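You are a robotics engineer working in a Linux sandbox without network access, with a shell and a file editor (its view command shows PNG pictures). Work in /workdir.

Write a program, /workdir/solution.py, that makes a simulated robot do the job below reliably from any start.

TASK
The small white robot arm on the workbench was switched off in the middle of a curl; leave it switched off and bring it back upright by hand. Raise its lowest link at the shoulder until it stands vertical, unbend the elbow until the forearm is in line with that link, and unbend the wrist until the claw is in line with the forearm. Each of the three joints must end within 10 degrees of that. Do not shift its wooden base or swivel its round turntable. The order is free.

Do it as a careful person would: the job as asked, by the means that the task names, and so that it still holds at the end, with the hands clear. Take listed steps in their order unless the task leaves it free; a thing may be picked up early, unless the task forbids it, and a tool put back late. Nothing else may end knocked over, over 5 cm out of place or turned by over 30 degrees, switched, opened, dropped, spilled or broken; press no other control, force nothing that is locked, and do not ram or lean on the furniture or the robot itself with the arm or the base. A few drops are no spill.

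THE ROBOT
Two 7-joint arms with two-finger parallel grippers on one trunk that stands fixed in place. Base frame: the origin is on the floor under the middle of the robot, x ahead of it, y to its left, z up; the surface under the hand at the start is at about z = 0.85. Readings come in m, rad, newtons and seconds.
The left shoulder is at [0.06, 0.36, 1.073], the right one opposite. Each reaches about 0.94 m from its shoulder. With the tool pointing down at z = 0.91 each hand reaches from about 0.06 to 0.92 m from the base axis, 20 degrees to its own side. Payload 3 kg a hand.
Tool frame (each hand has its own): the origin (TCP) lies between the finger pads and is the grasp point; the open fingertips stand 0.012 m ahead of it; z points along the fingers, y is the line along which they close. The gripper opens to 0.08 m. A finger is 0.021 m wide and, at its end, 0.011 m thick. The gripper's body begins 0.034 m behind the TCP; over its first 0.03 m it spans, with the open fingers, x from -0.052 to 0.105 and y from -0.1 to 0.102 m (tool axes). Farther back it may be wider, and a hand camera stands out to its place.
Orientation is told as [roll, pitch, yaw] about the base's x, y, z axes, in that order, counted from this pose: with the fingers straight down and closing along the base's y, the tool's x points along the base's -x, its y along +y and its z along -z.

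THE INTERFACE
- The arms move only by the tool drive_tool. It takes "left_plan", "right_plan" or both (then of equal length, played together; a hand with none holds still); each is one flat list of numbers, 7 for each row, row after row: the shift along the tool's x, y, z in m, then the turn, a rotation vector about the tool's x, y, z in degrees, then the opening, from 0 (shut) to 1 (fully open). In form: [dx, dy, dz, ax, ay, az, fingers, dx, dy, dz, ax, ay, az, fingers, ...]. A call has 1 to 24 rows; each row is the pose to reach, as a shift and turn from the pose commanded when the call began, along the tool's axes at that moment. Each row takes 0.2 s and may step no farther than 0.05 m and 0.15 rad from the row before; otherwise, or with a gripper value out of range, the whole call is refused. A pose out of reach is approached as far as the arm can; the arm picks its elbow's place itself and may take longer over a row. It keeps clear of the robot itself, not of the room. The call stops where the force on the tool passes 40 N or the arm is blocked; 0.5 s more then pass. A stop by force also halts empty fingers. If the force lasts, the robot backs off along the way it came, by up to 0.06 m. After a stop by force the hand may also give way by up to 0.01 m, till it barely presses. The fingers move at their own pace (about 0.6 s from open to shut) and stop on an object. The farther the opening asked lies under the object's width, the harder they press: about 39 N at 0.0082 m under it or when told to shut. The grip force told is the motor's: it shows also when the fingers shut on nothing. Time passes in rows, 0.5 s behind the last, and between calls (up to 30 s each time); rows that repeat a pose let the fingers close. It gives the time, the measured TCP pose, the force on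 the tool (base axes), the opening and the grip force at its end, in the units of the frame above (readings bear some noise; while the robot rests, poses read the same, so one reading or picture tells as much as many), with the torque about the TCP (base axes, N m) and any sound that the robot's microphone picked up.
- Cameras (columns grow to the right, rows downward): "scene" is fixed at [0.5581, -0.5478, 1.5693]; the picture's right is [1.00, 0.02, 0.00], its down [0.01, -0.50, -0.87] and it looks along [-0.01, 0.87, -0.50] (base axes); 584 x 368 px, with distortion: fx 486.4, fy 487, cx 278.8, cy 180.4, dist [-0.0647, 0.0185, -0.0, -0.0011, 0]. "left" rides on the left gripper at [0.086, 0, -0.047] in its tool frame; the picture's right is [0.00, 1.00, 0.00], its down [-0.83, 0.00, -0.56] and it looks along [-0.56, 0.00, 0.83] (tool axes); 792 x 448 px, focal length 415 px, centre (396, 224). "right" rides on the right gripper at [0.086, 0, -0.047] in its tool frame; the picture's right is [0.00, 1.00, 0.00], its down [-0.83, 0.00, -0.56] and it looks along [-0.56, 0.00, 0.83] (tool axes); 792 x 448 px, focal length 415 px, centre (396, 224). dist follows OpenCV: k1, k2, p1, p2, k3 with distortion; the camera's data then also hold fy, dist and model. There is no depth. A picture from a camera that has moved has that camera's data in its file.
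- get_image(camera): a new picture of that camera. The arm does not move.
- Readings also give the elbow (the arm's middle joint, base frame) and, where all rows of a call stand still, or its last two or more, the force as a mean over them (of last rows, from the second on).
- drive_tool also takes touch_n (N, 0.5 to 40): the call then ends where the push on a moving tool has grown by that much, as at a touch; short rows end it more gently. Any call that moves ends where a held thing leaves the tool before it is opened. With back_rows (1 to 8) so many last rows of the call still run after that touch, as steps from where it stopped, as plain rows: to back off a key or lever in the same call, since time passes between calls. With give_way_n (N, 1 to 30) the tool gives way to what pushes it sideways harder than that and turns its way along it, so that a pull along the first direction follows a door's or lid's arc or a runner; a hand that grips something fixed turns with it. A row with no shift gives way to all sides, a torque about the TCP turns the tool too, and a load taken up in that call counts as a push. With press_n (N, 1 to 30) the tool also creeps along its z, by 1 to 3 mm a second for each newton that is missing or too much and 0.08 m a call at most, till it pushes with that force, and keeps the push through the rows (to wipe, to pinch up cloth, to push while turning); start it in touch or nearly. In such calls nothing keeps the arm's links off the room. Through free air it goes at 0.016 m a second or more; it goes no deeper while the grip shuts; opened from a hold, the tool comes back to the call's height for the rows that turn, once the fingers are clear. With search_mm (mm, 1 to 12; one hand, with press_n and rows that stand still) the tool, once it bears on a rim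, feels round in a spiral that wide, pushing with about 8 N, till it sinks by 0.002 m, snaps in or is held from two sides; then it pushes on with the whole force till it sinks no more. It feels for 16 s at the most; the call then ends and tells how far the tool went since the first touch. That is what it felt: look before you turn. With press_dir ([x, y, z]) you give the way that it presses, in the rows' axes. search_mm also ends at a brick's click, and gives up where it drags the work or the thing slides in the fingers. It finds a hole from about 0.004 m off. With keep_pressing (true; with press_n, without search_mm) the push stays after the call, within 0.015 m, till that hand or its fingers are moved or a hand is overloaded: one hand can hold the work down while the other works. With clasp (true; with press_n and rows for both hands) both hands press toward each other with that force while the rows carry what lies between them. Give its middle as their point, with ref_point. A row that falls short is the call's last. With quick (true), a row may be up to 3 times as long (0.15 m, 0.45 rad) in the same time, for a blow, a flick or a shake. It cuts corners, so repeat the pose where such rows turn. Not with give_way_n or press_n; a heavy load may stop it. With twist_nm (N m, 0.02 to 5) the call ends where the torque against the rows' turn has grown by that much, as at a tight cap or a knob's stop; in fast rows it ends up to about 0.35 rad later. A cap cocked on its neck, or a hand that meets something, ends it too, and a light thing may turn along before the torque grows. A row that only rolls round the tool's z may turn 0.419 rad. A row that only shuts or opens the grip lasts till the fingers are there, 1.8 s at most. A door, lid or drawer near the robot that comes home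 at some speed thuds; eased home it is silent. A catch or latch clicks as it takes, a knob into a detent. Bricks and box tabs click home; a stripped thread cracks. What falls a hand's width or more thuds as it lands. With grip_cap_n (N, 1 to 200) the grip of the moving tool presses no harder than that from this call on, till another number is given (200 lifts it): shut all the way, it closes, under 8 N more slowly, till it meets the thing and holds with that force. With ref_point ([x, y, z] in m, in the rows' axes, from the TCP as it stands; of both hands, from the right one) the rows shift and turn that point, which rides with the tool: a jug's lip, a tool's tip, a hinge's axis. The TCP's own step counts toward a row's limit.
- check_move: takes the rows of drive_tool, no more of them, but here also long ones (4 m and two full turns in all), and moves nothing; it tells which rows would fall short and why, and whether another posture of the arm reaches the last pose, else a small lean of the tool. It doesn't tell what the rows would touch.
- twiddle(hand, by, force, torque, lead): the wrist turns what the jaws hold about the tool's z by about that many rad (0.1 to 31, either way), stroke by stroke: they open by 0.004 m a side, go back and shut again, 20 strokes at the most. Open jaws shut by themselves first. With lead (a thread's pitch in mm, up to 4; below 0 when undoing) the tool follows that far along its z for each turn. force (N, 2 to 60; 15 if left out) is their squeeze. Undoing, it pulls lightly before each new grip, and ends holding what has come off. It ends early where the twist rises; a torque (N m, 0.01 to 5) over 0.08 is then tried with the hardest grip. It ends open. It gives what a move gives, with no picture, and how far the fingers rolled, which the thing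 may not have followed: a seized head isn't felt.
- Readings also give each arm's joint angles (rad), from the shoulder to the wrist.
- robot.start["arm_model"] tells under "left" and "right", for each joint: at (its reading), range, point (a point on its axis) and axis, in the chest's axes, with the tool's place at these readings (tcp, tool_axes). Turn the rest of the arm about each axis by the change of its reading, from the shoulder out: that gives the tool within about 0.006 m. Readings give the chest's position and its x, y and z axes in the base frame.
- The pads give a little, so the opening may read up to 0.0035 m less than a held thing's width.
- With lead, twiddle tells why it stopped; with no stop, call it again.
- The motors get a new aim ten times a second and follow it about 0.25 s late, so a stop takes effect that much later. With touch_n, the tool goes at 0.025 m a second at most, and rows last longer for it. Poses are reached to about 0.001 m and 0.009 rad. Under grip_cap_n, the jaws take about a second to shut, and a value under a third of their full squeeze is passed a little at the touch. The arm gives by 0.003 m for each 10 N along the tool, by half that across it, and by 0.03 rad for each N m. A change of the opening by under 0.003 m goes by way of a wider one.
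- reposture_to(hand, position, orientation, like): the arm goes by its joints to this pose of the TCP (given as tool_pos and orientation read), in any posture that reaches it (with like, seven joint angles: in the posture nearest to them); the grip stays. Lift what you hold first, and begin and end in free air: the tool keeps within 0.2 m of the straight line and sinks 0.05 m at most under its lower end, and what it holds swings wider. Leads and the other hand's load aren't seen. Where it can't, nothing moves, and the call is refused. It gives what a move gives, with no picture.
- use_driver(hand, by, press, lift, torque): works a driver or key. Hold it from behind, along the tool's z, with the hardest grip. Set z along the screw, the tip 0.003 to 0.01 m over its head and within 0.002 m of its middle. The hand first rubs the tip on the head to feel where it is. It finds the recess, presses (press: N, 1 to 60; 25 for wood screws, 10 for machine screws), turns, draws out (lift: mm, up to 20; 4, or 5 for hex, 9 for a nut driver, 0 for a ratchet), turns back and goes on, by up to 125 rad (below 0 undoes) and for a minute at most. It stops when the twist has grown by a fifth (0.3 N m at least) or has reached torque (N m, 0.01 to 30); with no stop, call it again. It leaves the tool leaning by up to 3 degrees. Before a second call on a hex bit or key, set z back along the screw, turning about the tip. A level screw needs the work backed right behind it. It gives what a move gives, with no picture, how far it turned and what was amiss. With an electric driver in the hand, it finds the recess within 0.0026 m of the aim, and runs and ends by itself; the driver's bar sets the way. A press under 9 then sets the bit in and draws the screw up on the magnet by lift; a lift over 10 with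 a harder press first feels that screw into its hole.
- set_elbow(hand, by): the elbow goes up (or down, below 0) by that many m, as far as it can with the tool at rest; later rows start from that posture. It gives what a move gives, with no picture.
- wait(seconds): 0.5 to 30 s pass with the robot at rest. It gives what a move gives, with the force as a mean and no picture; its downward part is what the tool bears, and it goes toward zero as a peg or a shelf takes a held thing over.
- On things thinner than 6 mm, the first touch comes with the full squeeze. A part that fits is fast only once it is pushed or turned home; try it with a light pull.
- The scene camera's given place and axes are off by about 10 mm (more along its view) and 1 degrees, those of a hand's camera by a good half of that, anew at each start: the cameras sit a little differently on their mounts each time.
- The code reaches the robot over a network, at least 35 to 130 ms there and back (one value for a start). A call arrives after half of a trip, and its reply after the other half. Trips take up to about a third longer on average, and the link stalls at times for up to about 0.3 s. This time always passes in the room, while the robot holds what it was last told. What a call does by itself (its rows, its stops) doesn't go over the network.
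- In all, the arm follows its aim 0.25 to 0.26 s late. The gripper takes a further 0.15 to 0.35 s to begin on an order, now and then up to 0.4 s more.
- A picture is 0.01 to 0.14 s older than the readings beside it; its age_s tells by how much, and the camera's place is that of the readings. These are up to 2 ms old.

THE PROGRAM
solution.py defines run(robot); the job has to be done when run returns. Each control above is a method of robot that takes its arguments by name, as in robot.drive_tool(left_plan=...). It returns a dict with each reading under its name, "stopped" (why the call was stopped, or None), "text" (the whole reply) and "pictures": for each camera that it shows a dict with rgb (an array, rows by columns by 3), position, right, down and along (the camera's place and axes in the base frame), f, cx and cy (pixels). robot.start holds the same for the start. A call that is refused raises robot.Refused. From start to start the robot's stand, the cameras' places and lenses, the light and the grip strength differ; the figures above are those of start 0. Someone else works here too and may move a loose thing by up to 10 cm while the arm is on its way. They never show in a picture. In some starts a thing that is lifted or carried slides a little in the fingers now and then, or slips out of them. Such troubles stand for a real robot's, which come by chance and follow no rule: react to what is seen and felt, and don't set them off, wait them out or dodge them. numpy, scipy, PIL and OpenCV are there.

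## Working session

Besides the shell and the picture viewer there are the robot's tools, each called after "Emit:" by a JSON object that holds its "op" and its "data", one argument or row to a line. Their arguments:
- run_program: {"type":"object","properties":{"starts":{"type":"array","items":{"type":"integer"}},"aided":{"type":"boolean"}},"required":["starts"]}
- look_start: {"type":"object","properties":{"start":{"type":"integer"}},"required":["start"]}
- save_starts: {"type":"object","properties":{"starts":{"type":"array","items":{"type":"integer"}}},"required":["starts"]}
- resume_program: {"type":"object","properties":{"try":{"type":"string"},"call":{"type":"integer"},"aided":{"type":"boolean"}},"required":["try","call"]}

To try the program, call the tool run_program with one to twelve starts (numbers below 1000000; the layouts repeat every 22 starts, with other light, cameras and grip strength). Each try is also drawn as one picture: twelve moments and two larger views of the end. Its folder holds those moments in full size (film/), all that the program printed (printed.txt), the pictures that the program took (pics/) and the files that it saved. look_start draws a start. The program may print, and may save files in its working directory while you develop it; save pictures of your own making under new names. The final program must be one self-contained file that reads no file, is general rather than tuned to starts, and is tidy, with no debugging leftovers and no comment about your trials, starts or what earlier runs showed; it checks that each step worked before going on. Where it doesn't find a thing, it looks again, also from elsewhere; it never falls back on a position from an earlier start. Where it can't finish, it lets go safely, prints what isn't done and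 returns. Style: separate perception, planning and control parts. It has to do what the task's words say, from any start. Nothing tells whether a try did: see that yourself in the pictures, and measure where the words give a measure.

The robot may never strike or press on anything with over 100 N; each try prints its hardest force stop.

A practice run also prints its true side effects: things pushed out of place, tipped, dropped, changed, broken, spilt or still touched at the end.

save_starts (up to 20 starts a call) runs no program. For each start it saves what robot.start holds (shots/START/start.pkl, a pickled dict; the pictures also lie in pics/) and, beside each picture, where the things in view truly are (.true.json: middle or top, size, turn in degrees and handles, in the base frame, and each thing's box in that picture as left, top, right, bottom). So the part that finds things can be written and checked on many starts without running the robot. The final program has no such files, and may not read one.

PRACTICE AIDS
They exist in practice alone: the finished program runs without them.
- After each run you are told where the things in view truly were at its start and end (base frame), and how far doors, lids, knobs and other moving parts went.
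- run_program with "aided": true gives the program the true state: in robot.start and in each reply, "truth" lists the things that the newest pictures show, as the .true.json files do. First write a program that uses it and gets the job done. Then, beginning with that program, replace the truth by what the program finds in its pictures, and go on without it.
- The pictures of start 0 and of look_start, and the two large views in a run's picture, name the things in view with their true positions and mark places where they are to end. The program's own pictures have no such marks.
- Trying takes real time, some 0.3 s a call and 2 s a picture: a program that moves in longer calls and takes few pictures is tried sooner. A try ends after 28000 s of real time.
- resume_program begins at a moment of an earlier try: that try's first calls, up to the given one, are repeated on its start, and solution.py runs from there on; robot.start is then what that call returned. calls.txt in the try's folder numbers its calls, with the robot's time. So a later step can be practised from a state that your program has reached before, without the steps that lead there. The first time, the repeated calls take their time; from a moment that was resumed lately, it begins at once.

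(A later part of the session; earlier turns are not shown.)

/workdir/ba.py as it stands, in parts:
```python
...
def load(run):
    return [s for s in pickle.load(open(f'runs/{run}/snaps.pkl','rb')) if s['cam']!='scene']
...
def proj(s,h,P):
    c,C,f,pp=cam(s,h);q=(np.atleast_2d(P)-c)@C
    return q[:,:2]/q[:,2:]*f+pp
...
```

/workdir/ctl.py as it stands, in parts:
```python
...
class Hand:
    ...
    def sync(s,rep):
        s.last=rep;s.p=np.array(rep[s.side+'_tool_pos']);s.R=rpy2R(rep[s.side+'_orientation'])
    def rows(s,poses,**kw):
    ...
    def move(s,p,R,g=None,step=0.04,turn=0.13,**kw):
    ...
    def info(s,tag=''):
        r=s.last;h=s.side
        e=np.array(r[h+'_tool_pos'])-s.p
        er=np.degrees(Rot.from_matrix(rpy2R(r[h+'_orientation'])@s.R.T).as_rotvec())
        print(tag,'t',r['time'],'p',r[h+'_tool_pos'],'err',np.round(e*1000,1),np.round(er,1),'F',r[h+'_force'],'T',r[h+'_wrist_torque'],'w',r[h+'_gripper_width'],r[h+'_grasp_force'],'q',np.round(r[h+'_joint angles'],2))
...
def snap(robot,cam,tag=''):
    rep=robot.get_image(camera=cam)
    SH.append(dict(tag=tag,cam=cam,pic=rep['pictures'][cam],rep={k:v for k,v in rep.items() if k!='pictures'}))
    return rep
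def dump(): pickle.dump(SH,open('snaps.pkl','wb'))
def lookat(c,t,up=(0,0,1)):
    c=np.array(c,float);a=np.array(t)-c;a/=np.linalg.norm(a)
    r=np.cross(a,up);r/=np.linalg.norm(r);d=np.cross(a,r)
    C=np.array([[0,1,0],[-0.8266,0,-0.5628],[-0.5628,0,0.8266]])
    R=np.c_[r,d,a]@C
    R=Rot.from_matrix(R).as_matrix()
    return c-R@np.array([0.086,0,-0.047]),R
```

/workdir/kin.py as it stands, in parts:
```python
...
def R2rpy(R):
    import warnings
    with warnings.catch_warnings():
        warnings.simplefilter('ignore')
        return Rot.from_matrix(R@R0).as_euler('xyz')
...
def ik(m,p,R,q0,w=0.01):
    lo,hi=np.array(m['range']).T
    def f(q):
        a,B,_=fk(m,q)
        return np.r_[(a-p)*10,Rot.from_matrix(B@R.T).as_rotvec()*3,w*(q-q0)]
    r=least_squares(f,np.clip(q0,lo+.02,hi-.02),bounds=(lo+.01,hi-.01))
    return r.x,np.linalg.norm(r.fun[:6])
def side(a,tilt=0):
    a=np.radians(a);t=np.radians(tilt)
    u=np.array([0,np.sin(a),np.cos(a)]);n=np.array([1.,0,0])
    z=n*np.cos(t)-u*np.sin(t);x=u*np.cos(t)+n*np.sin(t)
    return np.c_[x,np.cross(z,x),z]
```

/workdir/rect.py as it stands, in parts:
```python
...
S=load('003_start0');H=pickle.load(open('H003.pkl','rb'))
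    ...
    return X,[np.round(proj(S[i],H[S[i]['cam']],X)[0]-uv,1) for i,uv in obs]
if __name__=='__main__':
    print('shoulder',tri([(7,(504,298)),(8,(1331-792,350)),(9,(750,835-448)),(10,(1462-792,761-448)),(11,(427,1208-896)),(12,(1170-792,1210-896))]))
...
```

```bash
cd /workdir; python3 - <<'E'
import pickle
for s in range(0,22,2):
    d=pickle.load(open(f'shots/{s}/start.pkl','rb'))
    print(s,[(c,p['rgb'].shape[:2],p['f'],p['cx'],p['cy'],p.get('model')) for c,p in d['pictures'].items()])
E
cat > rect2.py <<'E'
from rect import *
# refine hand-eye against the true pivots, f fixed
Sx=np.array([0.67,-0.01,0.945])
def U(a): a=np.radians(a);return np.array([0,np.sin(a),np.cos(a)])
piv=[Sx,Sx+0.12*U(35),Sx+0.12*U(35)+0.105*U(95)];ang=[35,95,145]
O=[[(7,(504,298)),(8,(1331-792,350)),(9,(750,835-448)),(10,(1462-792,761-448)),(11,(427,1208-896)),(12,(1170-792,1210-896)),(0,(283,133)),(1,(945-792,149)),(2,(392,602-448)),(3,(1061-792,647-448))],
[(7,(414,182)),(8,(1215-792,196)),(9,(675,645-448)),(10,(1401-792,605-448)),(11,(254,1026-896)),(12,(1012-792,1012-896)),(0,(370,211)),(1,(989-792,242)),(2,(538,700-448)),(3,(1142-792,688-448))],
[(7,(250,190)),(8,(996-792,209)),(9,(358,659-448)),(10,(1174-792,650-448)),(12,(845-792,1002-896)),(0,(556,214)),(1,(1208-792,244)),(2,(746,700-448)),(3,(1352-792,698-448))],
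[(0,(289,19)),(1,(957-792,25)),(2,(395,475-448)),(3,(1079-792,554-448)),(5,(1327-792,1006-896))]]
def res(x):
    h={'left':np.r_[x[:6],0],'right':np.r_[x[6:12],0]};out=[]
    for k,o in enumerate(O):
        P=piv[k]-[x[12+k],0,0] if k<3 else np.array([0.579,-0.01,0.886])
        for i,uv in o: out+=list(proj(S[i],h[S[i]['cam']],P)[0]-uv)
    return np.r_[out,x[:12]/np.tile([.005]*3+[.01]*3,2)*.5]
r=least_squares(res,np.r_[np.zeros(12),.024,.02,.015],x_scale=.01);x=r.x
H['left']=np.r_[x[:6],0];H['right']=np.r_[x[6:12],0]
def rectify(i,o,eu,ev,ur,vr,sc=7000):
    u=np.arange(ur[0],ur[1],1/sc);v=np.arange(vr[1],vr[0],-1/sc)
    P=o+u[None,:,None]*eu+v[:,None,None]*ev
    uv=proj(S[i],H[S[i]['cam']],P.reshape(-1,3)).reshape(len(v),len(u),2).astype('f4')
    im=cv2.remap(S[i]['pic']['rgb'][:,:,::-1],uv[...,0],uv[...,1],cv2.INTER_CUBIC);ov=im.copy()
    for g in np.arange(np.ceil(ur[0]*100),ur[1]*100):
        X=int(round((g/100-ur[0])*sc));cv2.line(ov,(X,0),(X,9999),(0,255,0),1);cv2.putText(im,str(int(g*10)),(X+2,12),0,.4,(0,0,255),1);cv2.putText(ov,str(int(g*10)),(X+2,12),0,.4,(0,0,255),1)
    for g in np.arange(np.ceil(vr[0]*100),vr[1]*100):
        Y=int(round((vr[1]-g/100)*sc));cv2.line(ov,(0,Y),(9999,Y),(0,255,0),1);cv2.putText(im,str(int(g*10)),(2,Y-2),0,.4,(0,0,255),1);cv2.putText(ov,str(int(g*10)),(2,Y-2),0,.4,(0,0,255),1)
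    return cv2.addWeighted(im,.6,ov,.4,0)
def stack(ims):
    w=max(i.shape[1] for i in ims);return np.vstack([np.pad(i,((0,4),(0,w-i.shape[1]),(0,0))) for i in ims])
if __name__=='__main__':
    print(x,np.std(r.fun))
    ex=np.array([1.,0,0])
    ims=[rectify(11,piv[0]-.0235*ex,U(35),U(-55),(-.025,.15),(-.028,.028)),
     rectify(9,piv[1]-.02*ex,U(95),U(5),(-.025,.15),(-.028,.028)),
     rectify(9,piv[2]-.014*ex,U(145),U(55),(-.025,.15),(-.028,.028))]
    cv2.imwrite('v/a.png',stack(ims))
    ims=[rectify(5,piv[0]+.011*U(-55),U(35),ex,(-.025,.15),(-.03,.03)),
     rectify(3,piv[1]+.011*U(5),U(95),ex,(-.025,.15),(-.03,.03)),
     rectify(4,piv[2]+.01*U(55),U(145),ex,(-.025,.15),(-.03,.03))]
    cv2.imwrite('v/b.png',stack(ims))
E
python3 rect2.py
```

```text
0 [('scene', (368, 584), 486.4, 278.8, 180.4, 'radial'), ('right', (448, 792), 414.9, 396.0, 224.0, None), ('left', (448, 792), 414.9, 396.0, 224.0, None)]
2 [('scene', (368, 584), 486.4, 278.8, 180.4, 'radial'), ('right', (448, 792), 414.9, 396.0, 224.0, None), ('left', (448, 792), 414.9, 396.0, 224.0, None)]
4 [('scene', (368, 584), 486.4, 278.8, 180.4, 'radial'), ('right', (448, 792), 414.9, 396.0, 224.0, None), ('left', (448, 792), 414.9, 396.0, 224.0, None)]
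6 [('scene', (368, 584), 486.4, 278.8, 180.4, 'radial'), ('right', (448, 792), 414.9, 396.0, 224.0, None), ('left', (448, 792), 414.9, 396.0, 224.0, None)]
8 [('scene', (368, 584), 486.4, 278.8, 180.4, 'radial'), ('right', (448, 792), 414.9, 396.0, 224.0, None), ('left', (448, 792), 414.9, 396.0, 224.0, None)]
10 [('scene', (368, 584), 486.4, 278.8, 180.4, 'radial'), ('right', (448, 792), 414.9, 396.0, 224.0, None), ('left', (448, 792), 414.9, 396.0, 224.0, None)]
12 [('scene', (368, 584), 486.4, 278.8, 180.4, 'radial'), ('right', (448, 792), 414.9, 396.0, 224.0, None), ('left', (448, 792), 414.9, 396.0, 224.0, None)]
14 [('scene', (368, 584), 486.4, 278.8, 180.4, 'radial'), ('right', (448, 792), 414.9, 396.0, 224.0, None), ('left', (448, 792), 414.9, 396.0, 224.0, None)]
16 [('scene', (368, 584), 486.4, 278.8, 180.4, 'radial'), ('right', (448, 792), 414.9, 396.0, 224.0, None), ('left', (448, 792), 414.9, 396.0, 224.0, None)]
18 [('scene', (368, 584), 486.4, 278.8, 180.4, 'radial'), ('right', (448, 792), 414.9, 396.0, 224.0, None), ('left', (448, 792), 414.9, 396.0, 224.0, None)]
20 [('scene', (368, 584), 486.4, 278.8, 180.4, 'radial'), ('right', (448, 792), 414.9, 396.0, 224.0, None), ('left', (448, 792), 414.9, 396.0, 224.0, None)]
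[ 0.0041 -0.0022 -0.004  -0.0017 -0.0027 -0.0137  0.0008  0.0032  0.0118 -0.0054 -0.0008 -0.0016  0.0243  0.0212  0.0153] 0.763116600132202
```

View /workdir/v/a.png

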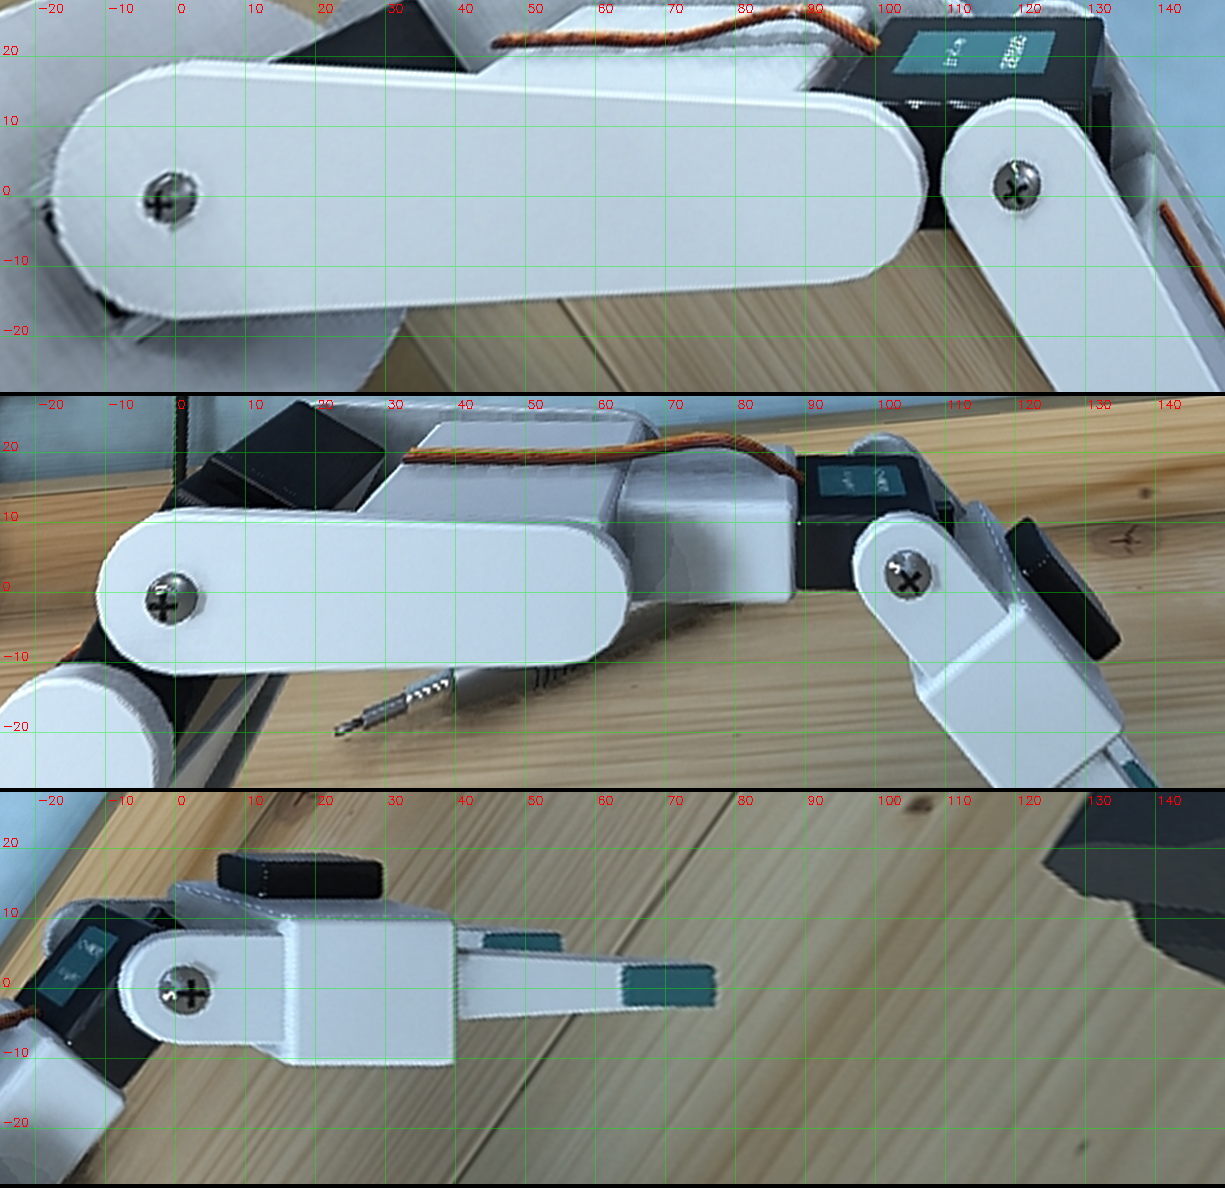

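View /workdir/v/b.png

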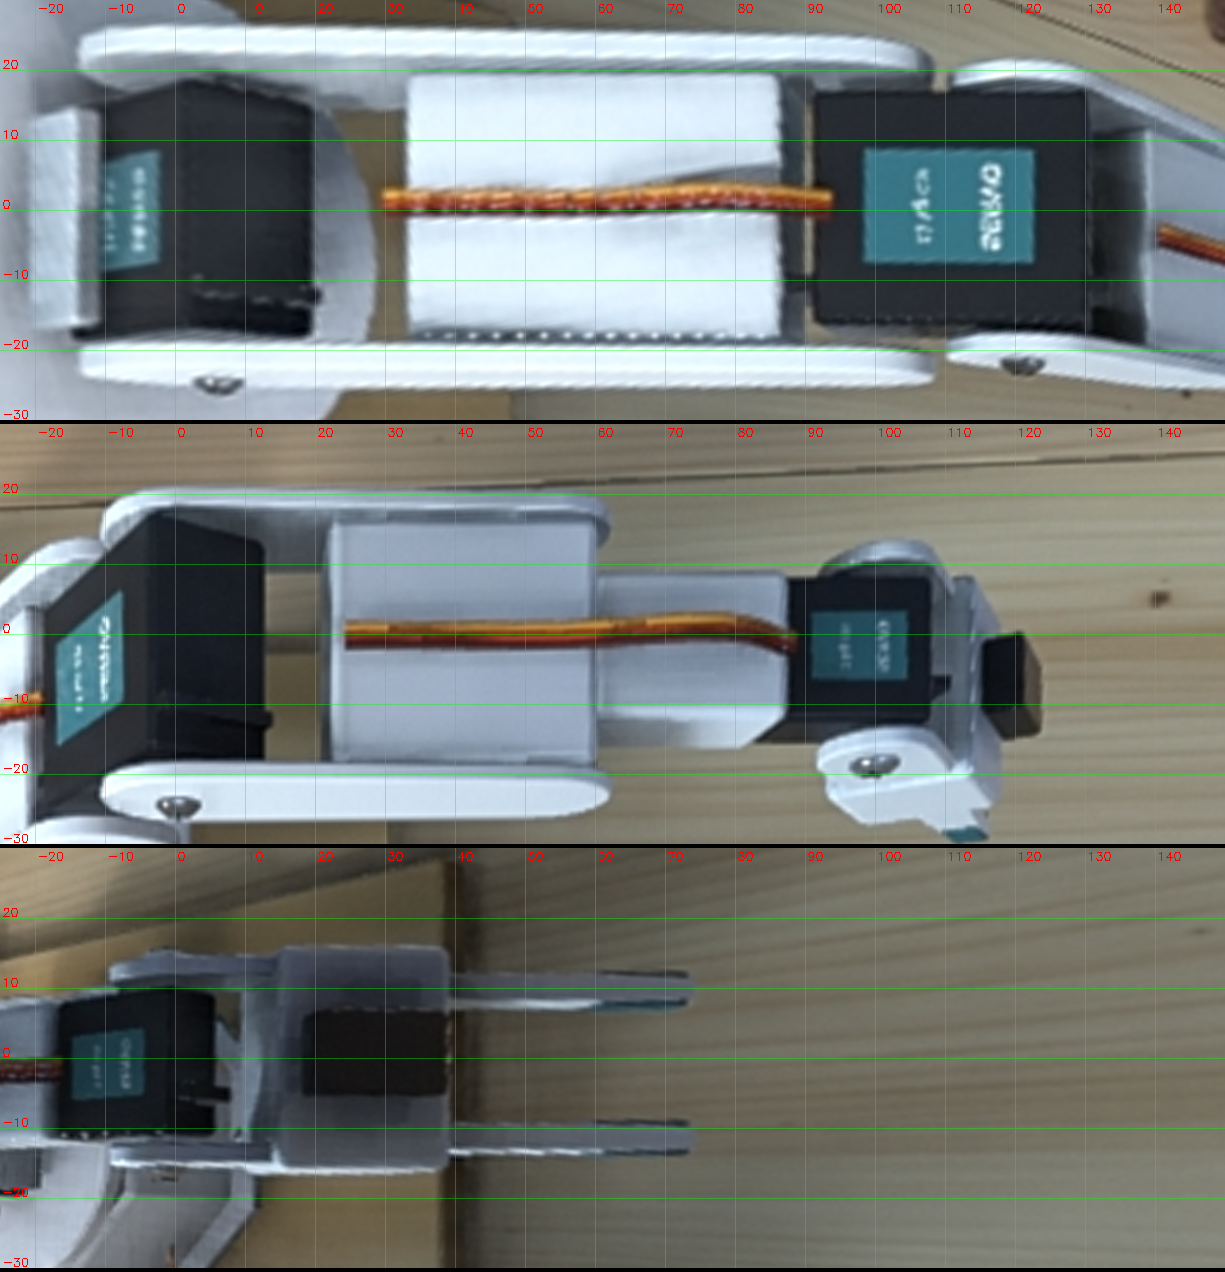

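```bash
cd /workdir; ls runs/003_start0/film; python3 - <<'E'
import cv2,numpy as np,glob
F=sorted(glob.glob('runs/003_start0/film/*'))
ims=[cv2.imread(F[i]) for i in (0,1,3,4,7,9)]
print(ims[0].shape)
ims=[cv2.resize(i,(780,490),interpolation=cv2.INTER_CUBIC) for i in ims]
cv2.imwrite('v/a.jpg',np.vstack([np.hstack(ims[i:i+2]) for i in range(0,6,2)]))
E
```

```text
00_0s.png
01_5s.png
02_5s.png
03_12s.png
04_17s.png
05_23s.png
06_23s.png
07_27s.png
08_32s.png
09_37s.png
10_37s.png
11_37s.png
(400, 640, 3)
```

View /workdir/v/a.jpg

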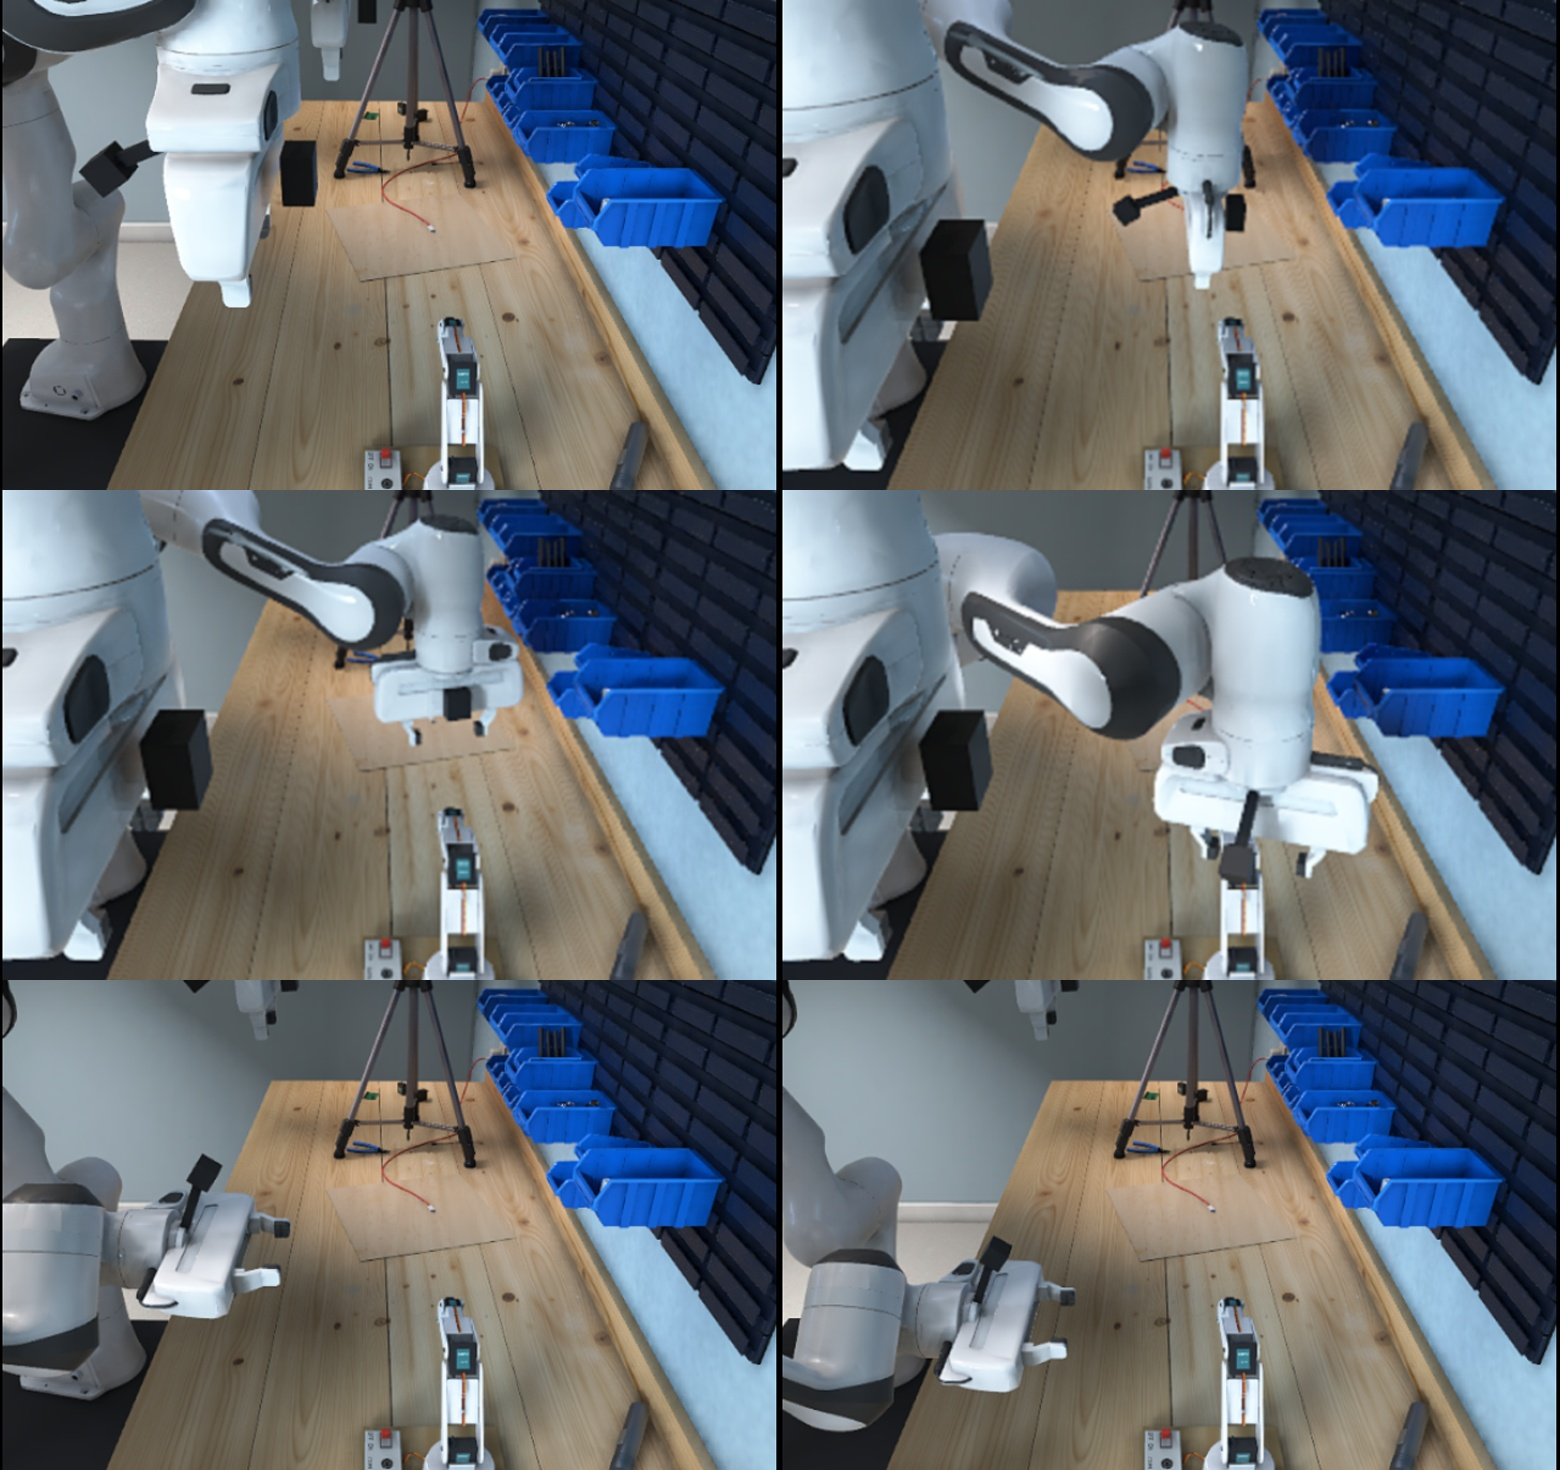

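```bash
cd /workdir; cat > e2.py <<'E'
def U(a): a=np.radians(a);return np.array([0,np.sin(a),np.cos(a)])
def truth(robot,show=True):
    T={t['name']:t for t in robot.get_image(camera='left')['truth']}
    if show: print('   truth',[T[n]['now'] for n in ('upper arm link','forearm link','wrist link','arm turntable') if n in T],T['upper arm link']['pivot'],T['upper arm link']['axis'])
    return T
def run(robot):
    H=Hand(robot,'right');L=Hand(robot,'left')
    T={t['name']:t for t in robot.start['truth']}
    S=np.array(T['upper arm link']['pivot']);y=S[1]
    m=robot.start['arm_model']['right']
    L.move([0.48,0.36,1.36],L.R)
    p=np.array([0.45,y+0.05,1.2]);R=side(0)
    q,e=ik(m,p,R,np.array([0.9,0.25,-0.3,2.1,-2.3,0.9,-0.9]))
    rep=robot.reposture_to(hand='right',position=list(p),orientation=list(R2rpy(R)),like=list(q))
    H.sync(rep);H.info('rep');H.move(p,R)
    ex=np.array([1.,0,0])
    for k,(name,u,w) in enumerate([('upper arm link',0.072,0.028),('forearm link',0.045,0.021),('wrist link',0.027,0.027)]):
        T=truth(robot)
        qs=[T[n]['now'] for n in ('upper arm link','forearm link','wrist link')]
        piv=np.array(T[name]['pivot']);a0=sum(qs[:k+1]);a1=a0-qs[k]
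        H.move(piv+u*U(a0)-0.07*ex,side(a0),g=0.7);H.info('pre')
        H.move(piv+u*U(a0),side(a0),step=0.015)
        H.rows([(H.p,H.R,0.7)]*3);H.info('at');snap(robot,'right')
        H.rows([(H.p,H.R,0.0)]*8,grip_cap_n=15);H.info('shut');truth(robot);snap(robot,'right')
        n=int(np.ceil(qs[k]/10))
        A=np.linspace(a0,a1,n*4+1)[1:].reshape(n,4)
        for seg in A:
            rep=H.rows([(piv+u*U(a),side(a),0.0) for a in list(seg)]);H.info('%.1f'%seg[-1]);truth(robot)
            if rep['stopped']: break
        snap(robot,'right')
        H.rows([(H.p,H.R,0.7)]*5);H.info('open');truth(robot)
        H.move(H.p-0.07*ex,H.R,step=0.02)
    for c,t in [([0.40,y,1.28],[0.67,y,1.1]),([0.45,y+0.08,1.28],[0.67,y,1.12])]:
        H.move(*lookat(c,t));H.rows([(H.p,H.R,1)]*3);snap(robot,'right')
    truth(robot)
    dump()
E
cat kin.py ctl.py e2.py > solution.py
```

```text
(no output)
```

Emit:
{"op": "run_program", "data": {
  "starts": [2],
  "aided": true
}}

```text
start 2: the program ran to its end; ended at 76 s after 80 calls; force stops 0; side effects: none; picture: runs/004_start2/film.png
truly, at the start (base frame, m): upper arm link middle [0.67, -0.021, 1.0], turned to 35.0 degrees (shut -90.0, open 90.0); forearm link middle [0.67, 0.061, 1.039], turned to 60.0 degrees (shut -75.0, open 105.0); wrist link middle [0.671, 0.128, 1.013], turned to 50.0 degrees (shut -90.0, open 90.0); long nylon spacer middle [0.864, 0.137, 1.197], turned -90.0 degrees; claw finger middle [0.659, 0.146, 0.987], slid to 0.0 (shut 0.0, open 0.017); hex bolt middle [0.888, 0.125, 1.186], turned 88.0 degrees; small parts bin middle [0.924, 0.256, 1.183], turned -90.0 degrees; large parts bin middle [0.907, 0.125, 1.211], turned -90.0 degrees; hex bolt middle [0.912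, 0.126, 1.187], turned -95.0 degrees; hex bolt middle [0.934, 0.125, 1.187], turned 93.0 degrees; hex bolt middle [0.955, 0.125, 1.187], turned -90.0 degrees; hex nut middle [0.92, 0.39, 1.073], turned 63.0 degrees; large parts bin middle [0.907, 0.493, 1.168], turned -90.0 degrees; hex nut middle [0.923, 0.377, 1.065], turned -5.0 degrees; small parts bin middle [0.927, 0.383, 1.087], turned -90.0 degrees; ball bearing middle [0.914, 0.515, 1.179], turned -13.0 degrees
truly, at the end (base frame, m): upper arm link middle [0.668, -0.059, 1.012], turned to 2.4 degrees (shut -90.0, open 90.0); forearm link middle [0.668, -0.052, 1.117], turned to 2.9 degrees (shut -75.0, open 105.0); wrist link middle [0.669, -0.045, 1.195], turned to 0.3 degrees (shut -90.0, open 90.0); claw finger middle [0.657, -0.042, 1.227], slid to 0.0 (shut 0.0, open 0.017); arm power switch middle [0.574, 0.008, 0.89], slid to 0.0 (shut 0.0, open 0.014); curl key middle [0.577, -0.038, 0.884], slid to -0.0 (shut 0.0, open 0.002); home key middle [0.577, -0.065, 0.884], slid to -0.0 (shut 0.0, open 0.002); arm turntable middle [0.668, -0.062, 0.923], turned to -1.6 degrees (shut -135.0, open 135.0); grip key middle [0.578, -0.092, 0.884], slid to -0.0 (shut 0.0, open 0.002); turn dial middle [0.573, -0.13, 0.893], turned to 0.0 degrees (shut -70.0, open 70.0); white robot arm middle [0.641, -0.063, 0.881], turned -88.0 degrees; long nylon spacer middle [0.864, 0.137, 1.197], turned -90.0 degrees; hex bolt middle [0.888, 0.125, 1.186], turned 88.0 degrees; hex bolt middle [0.912, 0.126, 1.187], turned -95.0 degrees; large parts bin middle [0.907, 0.125, 1.211], turned -90.0 degrees
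truly, parts that move: upper arm link turns from -90 (shut) to 90 (open) degrees: 35 at the start, 2.3 to 36.6 on the way, 2.4 at the end; forearm link turns from -75 (shut) to 105 (open) degrees: 60 at the start, 2.9 to 60.3 on the way, 2.9 at the end; wrist link turns from -90 (shut) to 90 (open) degrees: 50 at the start, 0.3 to 50.8 on the way, 0.3 at the end; claw finger slides from 0 (shut) to 17 (open) mm: 0 at the start, 0 to 0 on the way, 0 at the end; arm power switch slides from 0 (shut) to 14 (open) mm: 0 at the start, 0 to 0 on the way, 0 at the end; curl key slides from 0 (shut) to 2 (open) mm: -0 at the start, -0 to -0 on the way, -0 at the end; home key slides from 0 (shut) to 2 (open) mm: -0 at the start, -0 to -0 on the way, -0 at the end; grip key slides from 0 (shut) to 2 (open) mm: -0 at the start, -0 to -0 on the way, -0 at the end
 truth [2.6, 2.9, 50.8, 0.1] [0.668, -0.062, 0.945] [-1.0, -0.03, 0.0]
pre t 50.6 p [0.598, -0.0251, 1.1838] err [ 1.  -0.6 -0.2] [-0.1  0.2 -0.3] F [0.1, -0.7, 0.3] T [0.0, 0.01, 0.01] w 0.0556 0.0 q [ 0.69 -0.05  0.    2.22 -2.15  0.88 -1.75]
at t 53.4 p [0.6673, -0.0248, 1.1831] err [ 0.3 -0.3 -0.9] [ 0.1  0.2 -0.2] F [-0.3, 0.5, 0.5] T [0.01, 0.01, 0.02] w 0.0556 0.0 q [ 0.64  0.11 -0.04  2.01 -2.21  0.79 -1.73]
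shut t 57.4 p [0.6676, -0.025, 1.1832] err [ 0.6 -0.5 -0.8] [-0.1  0.5  0. ] F [0.5, 0.4, 0.7] T [0.01, 0.1, 0.04] w 0.0218 14.1 q [ 0.64  0.11 -0.04  2.01 -2.21  0.78 -1.74]
   truth [2.7, 3.0, 50.8, -0.0] [0.668, -0.062, 0.945] [-1.0, -0.03, 0.0]
47.8 t 59.0 p [0.6681, -0.0277, 1.1863] err [ 1.1 -0.7 -0.8] [-0.1  0.5 -0.1] F [0.5, -0.8, -2.3] T [0.03, 0.29, 0.06] w 0.0218 14.6 q [ 0.63  0.1  -0.04  2.01 -2.21  0.78 -1.59]
   truth [2.7, 3.0, 42.2, -0.4] [0.668, -0.062, 0.945] [-1.0, -0.02, 0.0]
39.4 t 60.4 p [0.668, -0.0306, 1.1892] err [ 1.  -0.7 -0.7] [-0.2  0.4 -0.2] F [-0.6, -1.3, -6.7] T [0.1, 0.15, 0.08] w 0.0218 14.5 q [ 0.62  0.09 -0.03  2.02 -2.21  0.77 -1.44]
   truth [2.6, 3.0, 33.8, -0.9] [0.668, -0.062, 0.945] [-1.0, -0.01, 0.0]
30.9 t 61.8 p [0.6679, -0.0336, 1.1915] err [ 0.9 -0.5 -0.7] [-0.3  0.2  0.2] F [0.5, -0.9, -6.6] T [0.1, 0.16, 0.05] w 0.0218 14.5 q [ 0.61  0.08 -0.03  2.02 -2.22  0.76 -1.29]
   truth [2.6, 2.9, 25.6, -1.1] [0.668, -0.062, 0.945] [-1.0, -0.01, 0.0]
22.4 t 63.3 p [0.6682, -0.0369, 1.1932] err [ 1.2 -0.2 -0.8] [-0.1  0.1 -0.1] F [1.9, -0.7, -2.9] T [0.07, -0.1, 0.07] w 0.0218 14.4 q [ 0.61  0.08 -0.02  2.02 -2.22  0.76 -1.14]
   truth [2.6, 2.9, 16.9, -1.4] [0.668, -0.062, 0.945] [-1.0, -0.01, 0.0]
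14.0 t 64.8 p [0.6681, -0.0407, 1.1945] err [ 1.1 -0.2 -0.7] [-0.1  0.1  0.2] F [1.8, 1.2, -3.6] T [0.03, 0.14, -0.06] w 0.0218 14.4 q [ 0.6   0.07 -0.02  2.03 -2.24  0.76 -0.99]
   truth [2.5, 2.9, 8.7, -1.4] [0.668, -0.062, 0.945] [-1.0, -0.01, 0.0]
5.5 t 66.2 p [0.6676, -0.0454, 1.1952] err [ 0.6 -1.  -0.7] [-0.1 -0.1 -0. ] F [1.2, -1.4, -3.0] T [0.05, -0.17, 0.14] w 0.0218 14.9 q [ 0.59  0.06 -0.02  2.04 -2.24  0.76 -0.84]
   truth [2.3, 2.9, 0.5, -1.6] [0.668, -0.062, 0.946] [-1.0, 0.0, 0.0]
open t 69.2 p [0.6682, -0.0449, 1.195] err [ 1.2 -0.5 -0.9] [-0.1  0.  -0. ] F [0.3, -0.9, -0.2] T [0.01, 0.01, 0.01] w 0.0561 0.1 q [ 0.59  0.06 -0.02  2.04 -2.24  0.75 -0.84]
   truth [2.4, 2.9, 0.3, -1.6] [0.668, -0.062, 0.945] [-1.0, 0.0, 0.0]
   truth [2.4, 2.9, 0.3, -1.6] [0.668, -0.062, 0.945] [-1.0, 0.0, 0.0]
```

```bash
cd /workdir; cut -c1-170 runs/004_start2/printed.txt | head -42
```

```text
rep t 4.8 p [0.4495, -0.0101, 1.2001] err [0. 0. 0.] [0. 0. 0.] F [0.5, -0.7, 0.1] T [0.01, 0.0, 0.01] w 0.0799 0.1 q [ 1.01 -0.35 -0.02  2.51 -1.92  1.1  -0.9 ]
   truth [35.0, 60.0, 50.0, 0.0] [0.67, -0.06, 0.945] [-1.0, 0.0, 0.0]
pre t 7.6 p [0.5985, -0.0208, 1.0052] err [-1.5 -2.1  1.2] [-0.3 -0.1 -0.1] F [0.7, -0.3, 0.7] T [0.01, 0.05, 0.02] w 0.0559 0.1 q [ 0.85  0.27 -0.11  2.27 -2.29  1.12 -1
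at t 10.3 p [0.6701, -0.019, 1.0042] err [ 0.1 -0.3  0.2] [-0.3 -0.  -0.2] F [0.2, -0.3, 0.1] T [0.05, 0.0, 0.01] w 0.0559 0.2 q [ 0.81  0.41 -0.18  2.06 -2.35  1.01 -1.0
shut t 14.0 p [0.6696, -0.0187, 1.0036] err [-0.4  0.  -0.4] [ 0.  -0.2 -0.3] F [-1.0, 0.9, 0.4] T [0.12, -0.18, -0.14] w 0.0315 12.6 q [ 0.81  0.41 -0.18  2.06 -2.34  1.
   truth [36.6, 60.1, 50.1, 0.5] [0.67, -0.06, 0.945] [-1.0, -0.01, 0.0]
26.2 t 15.5 p [0.6692, -0.0274, 1.0087] err [-0.8  0.8 -0.9] [ 0.1 -0.2 -0.5] F [-1.9, 2.4, -3.7] T [0.07, -0.12, -0.19] w 0.0305 13.9 q [ 0.79  0.39 -0.16  2.08 -2.36  1
   truth [29.6, 60.1, 50.1, 0.9] [0.67, -0.061, 0.946] [-1.0, -0.03, 0.01]
17.5 t 17.0 p [0.668, -0.038, 1.0129] err [-2.   0.3 -0.8] [-0.3  0.  -0. ] F [-3.1, 3.0, -4.9] T [0.05, -0.05, -0.13] w 0.0299 12.1 q [ 0.76  0.36 -0.16  2.1  -2.38  1. 
   truth [21.1, 60.2, 50.1, 1.4] [0.669, -0.062, 0.946] [-1.0, -0.05, 0.01]
8.8 t 18.5 p [0.6693, -0.0479, 1.0163] err [-0.7  1.1  0.1] [-0.3  0.1 -0.3] F [-2.8, 3.0, -1.0] T [0.07, 0.04, -0.15] w 0.0298 14.5 q [ 0.74  0.34 -0.15  2.12 -2.4   1. 
   truth [12.8, 60.2, 50.2, 1.5] [0.669, -0.062, 0.946] [-1.0, -0.06, 0.02]
0.0 t 19.9 p [0.6693, -0.0593, 1.0176] err [-0.7  0.7  0.6] [-0.   0.3 -0. ] F [-4.7, 2.7, -0.4] T [0.0, -0.01, -0.09] w 0.0298 14.5 q [ 0.71  0.32 -0.14  2.14 -2.43  0.9
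   truth [3.7, 60.3, 50.2, 2.2] [0.669, -0.062, 0.946] [-1.0, -0.07, 0.01]
open t 22.5 p [0.6686, -0.0593, 1.0167] err [-1.4  0.7 -0.3] [-0.1  0.1 -0. ] F [-0.1, -0.4, -0.4] T [-0.03, 0.01, 0.01] w 0.0556 0.1 q [ 0.72  0.32 -0.14  2.14 -2.42  1.
   truth [3.6, 60.3, 50.3, 2.3] [0.668, -0.062, 0.945] [-1.0, -0.07, 0.0]
   truth [3.6, 60.3, 50.3, 2.3] [0.668, -0.062, 0.945] [-1.0, -0.07, 0.0]
pre t 26.4 p [0.5971, -0.0143, 1.0855] err [0.1 0.3 0.7] [-0.5 -0.  -0.2] F [-0.1, -0.2, 0.0] T [0.03, -0.01, -0.01] w 0.0556 0.1 q [ 0.83  0.12 -0.1   2.26 -2.23  1.02 -
at t 29.1 p [0.6677, -0.0142, 1.0854] err [0.7 0.4 0.6] [-0.2 -0.  -0.2] F [-0.1, -0.1, -0.2] T [0.0, 0.03, -0.03] w 0.0556 0.2 q [ 0.76  0.26 -0.13  2.05 -2.29  0.92 -1.
shut t 33.5 p [0.6677, -0.0141, 1.0854] err [0.7 0.5 0.6] [-0.3 -0.1 -0.2] F [-0.3, 0.1, 0.4] T [0.0, -0.03, -0.02] w 0.0207 14.4 q [ 0.76  0.26 -0.13  2.05 -2.29  0.92 -
   truth [3.6, 60.3, 50.4, 2.3] [0.668, -0.062, 0.945] [-1.0, -0.07, 0.0]
55.3 t 35.1 p [0.6678, -0.0177, 1.0904] err [ 0.8  0.3 -0.2] [-0.5  0.4 -0.1] F [0.7, 1.2, -0.5] T [-0.16, 0.26, 0.01] w 0.0207 14.2 q [ 0.75  0.25 -0.12  2.05 -2.29  0.9
   truth [3.3, 53.5, 50.4, 2.2] [0.668, -0.062, 0.945] [-1.0, -0.07, 0.0]
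46.7 t 36.5 p [0.668, -0.0228, 1.0958] err [ 1.  -0.5 -0.1] [-0.5  0.6  0.1] F [0.2, 0.1, 2.0] T [-0.19, 0.36, 0.03] w 0.0207 14.8 q [ 0.73  0.23 -0.12  2.06 -2.3   0.89 
   truth [2.9, 45.3, 50.5, 2.2] [0.668, -0.062, 0.945] [-1.0, -0.07, 0.0]
38.1 t 38.1 p [0.6682, -0.0278, 1.1008] err [ 1.2 -0.5  0.4] [-0.4  0.5  0. ] F [3.5, 0.8, 1.0] T [-0.14, 0.19, 0.05] w 0.0207 14.7 q [ 0.72  0.22 -0.11  2.07 -2.31  0.88
   truth [2.8, 36.5, 50.5, 1.6] [0.668, -0.062, 0.945] [-1.0, -0.06, 0.0]
29.4 t 39.6 p [0.6687, -0.0334, 1.105] err [ 1.7 -0.5  0.8] [-0.5  0.3  0. ] F [3.2, -1.0, 2.9] T [-0.23, 0.33, 0.15] w 0.0207 14.7 q [ 0.7   0.2  -0.1   2.08 -2.32  0.88
   truth [2.8, 28.0, 50.6, 1.1] [0.668, -0.062, 0.945] [-1.0, -0.05, 0.0]
20.8 t 41.0 p [0.6685, -0.0394, 1.1083] err [ 1.5 -0.4  1.2] [-0.2  0.1  0.2] F [3.8, 1.9, 0.7] T [-0.1, 0.02, 0.12] w 0.0207 14.7 q [ 0.68  0.18 -0.09  2.09 -2.34  0.87 
   truth [2.8, 19.4, 50.6, 0.7] [0.667, -0.062, 0.945] [-1.0, -0.04, 0.0]
12.2 t 42.5 p [0.6689, -0.0463, 1.1104] err [ 1.9 -0.8  1.4] [-0.3  0.1  0.1] F [4.5, -0.4, 1.9] T [-0.09, 0.08, 0.11] w 0.0207 14.6 q [ 0.67  0.17 -0.09  2.1  -2.34  0.8
   truth [2.6, 11.1, 50.7, 0.3] [0.667, -0.062, 0.945] [-1.0, -0.03, 0.0]
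3.6 t 43.9 p [0.6697, -0.053, 1.1114] err [ 2.7 -0.8  1.5] [-0.6  0.1  0.1] F [4.4, -0.6, 3.4] T [-0.18, 0.18, 0.07] w 0.0207 14.3 q [ 0.65  0.16 -0.09  2.11 -2.35  0.86 
   truth [2.6, 2.9, 50.7, 0.1] [0.667, -0.062, 0.945] [-1.0, -0.03, 0.0]
open t 46.9 p [0.67, -0.053, 1.1113] err [ 3.  -0.8  1.4] [-0.5  0.1  0.1] F [-1.0, 0.2, -0.8] T [-0.02, -0.01, -0.01] w 0.0556 0.0 q [ 0.65  0.17 -0.09  2.11 -2.36  0.86
   truth [2.6, 2.9, 50.8, 0.1] [0.668, -0.062, 0.945] [-1.0, -0.03, 0.0]
   truth [2.6, 2.9, 50.8, 0.1] [0.668, -0.062, 0.945] [-1.0, -0.03, 0.0]
pre t 50.6 p [0.598, -0.0251, 1.1838] err [ 1.  -0.6 -0.2] [-0.1  0.2 -0.3] F [0.1, -0.7, 0.3] T [0.0, 0.01, 0.01] w 0.0556 0.0 q [ 0.69 -0.05  0.    2.22 -2.15  0.88 -1.
at t 53.4 p [0.6673, -0.0248, 1.1831] err [ 0.3 -0.3 -0.9] [ 0.1  0.2 -0.2] F [-0.3, 0.5, 0.5] T [0.01, 0.01, 0.02] w 0.0556 0.0 q [ 0.64  0.11 -0.04  2.01 -2.21  0.79 -1
shut t 57.4 p [0.6676, -0.025, 1.1832] err [ 0.6 -0.5 -0.8] [-0.1  0.5  0. ] F [0.5, 0.4, 0.7] T [0.01, 0.1, 0.04] w 0.0218 14.1 q [ 0.64  0.11 -0.04  2.01 -2.21  0.78 -1
   truth [2.7, 3.0, 50.8, -0.0] [0.668, -0.062, 0.945] [-1.0, -0.03, 0.0]
```

View /workdir/runs/004_start2/film.png

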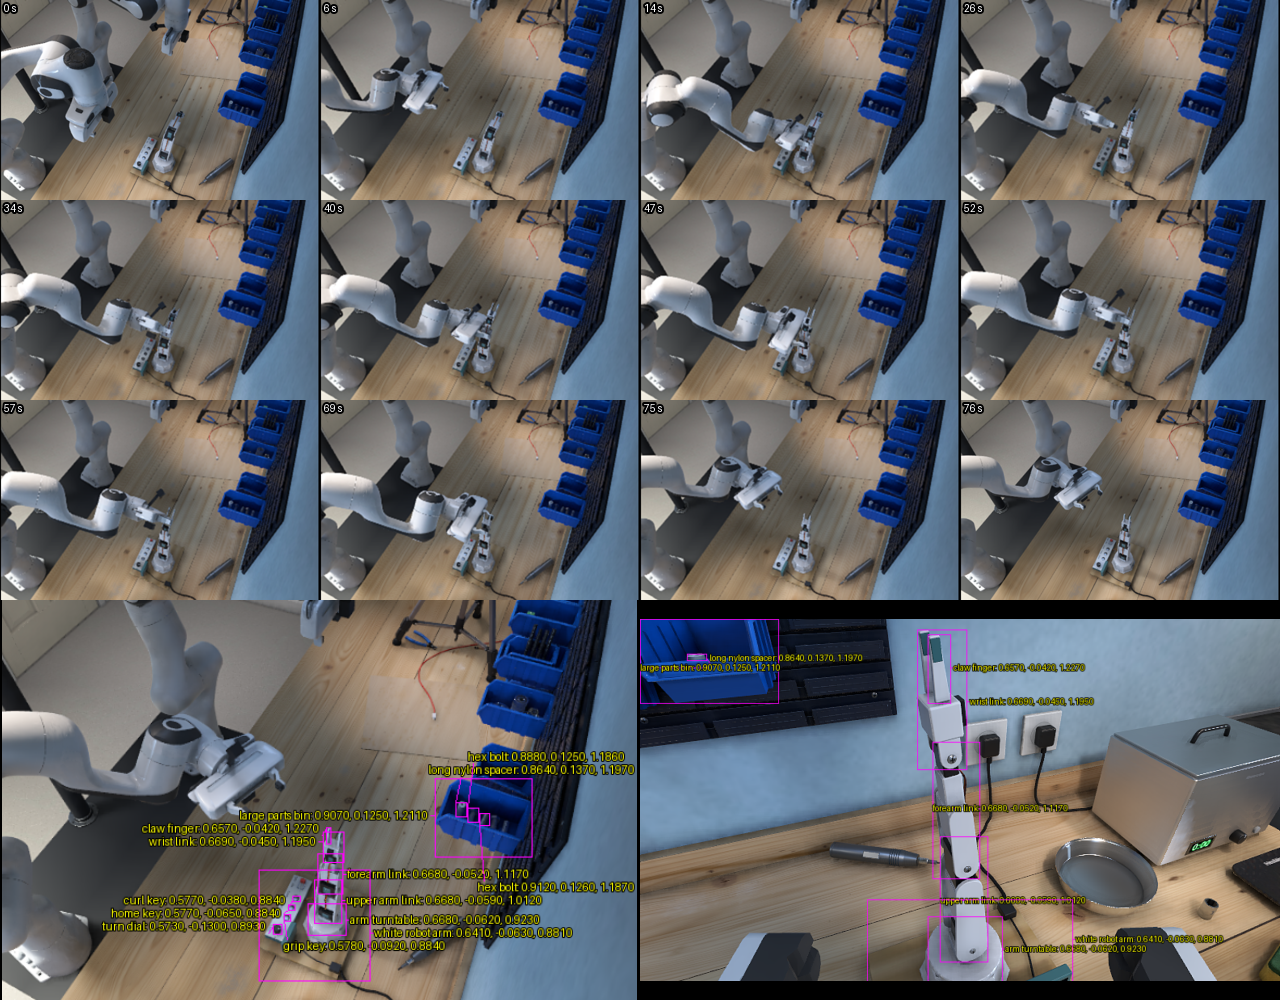

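```bash
cd /workdir; python3 - <<'E'
import cv2,numpy as np,pickle
S=pickle.load(open('runs/004_start2/snaps.pkl','rb'))
ims=[s['pic']['rgb'][:,:,::-1] for s in S]
print(len(ims))
ims=[ims[i] for i in (0,1,4,7,9,10)]
cv2.imwrite('v/a.jpg',np.vstack([np.hstack(ims[i:i+2]) for i in range(0,6,2)]))
E
```

```text
11
```

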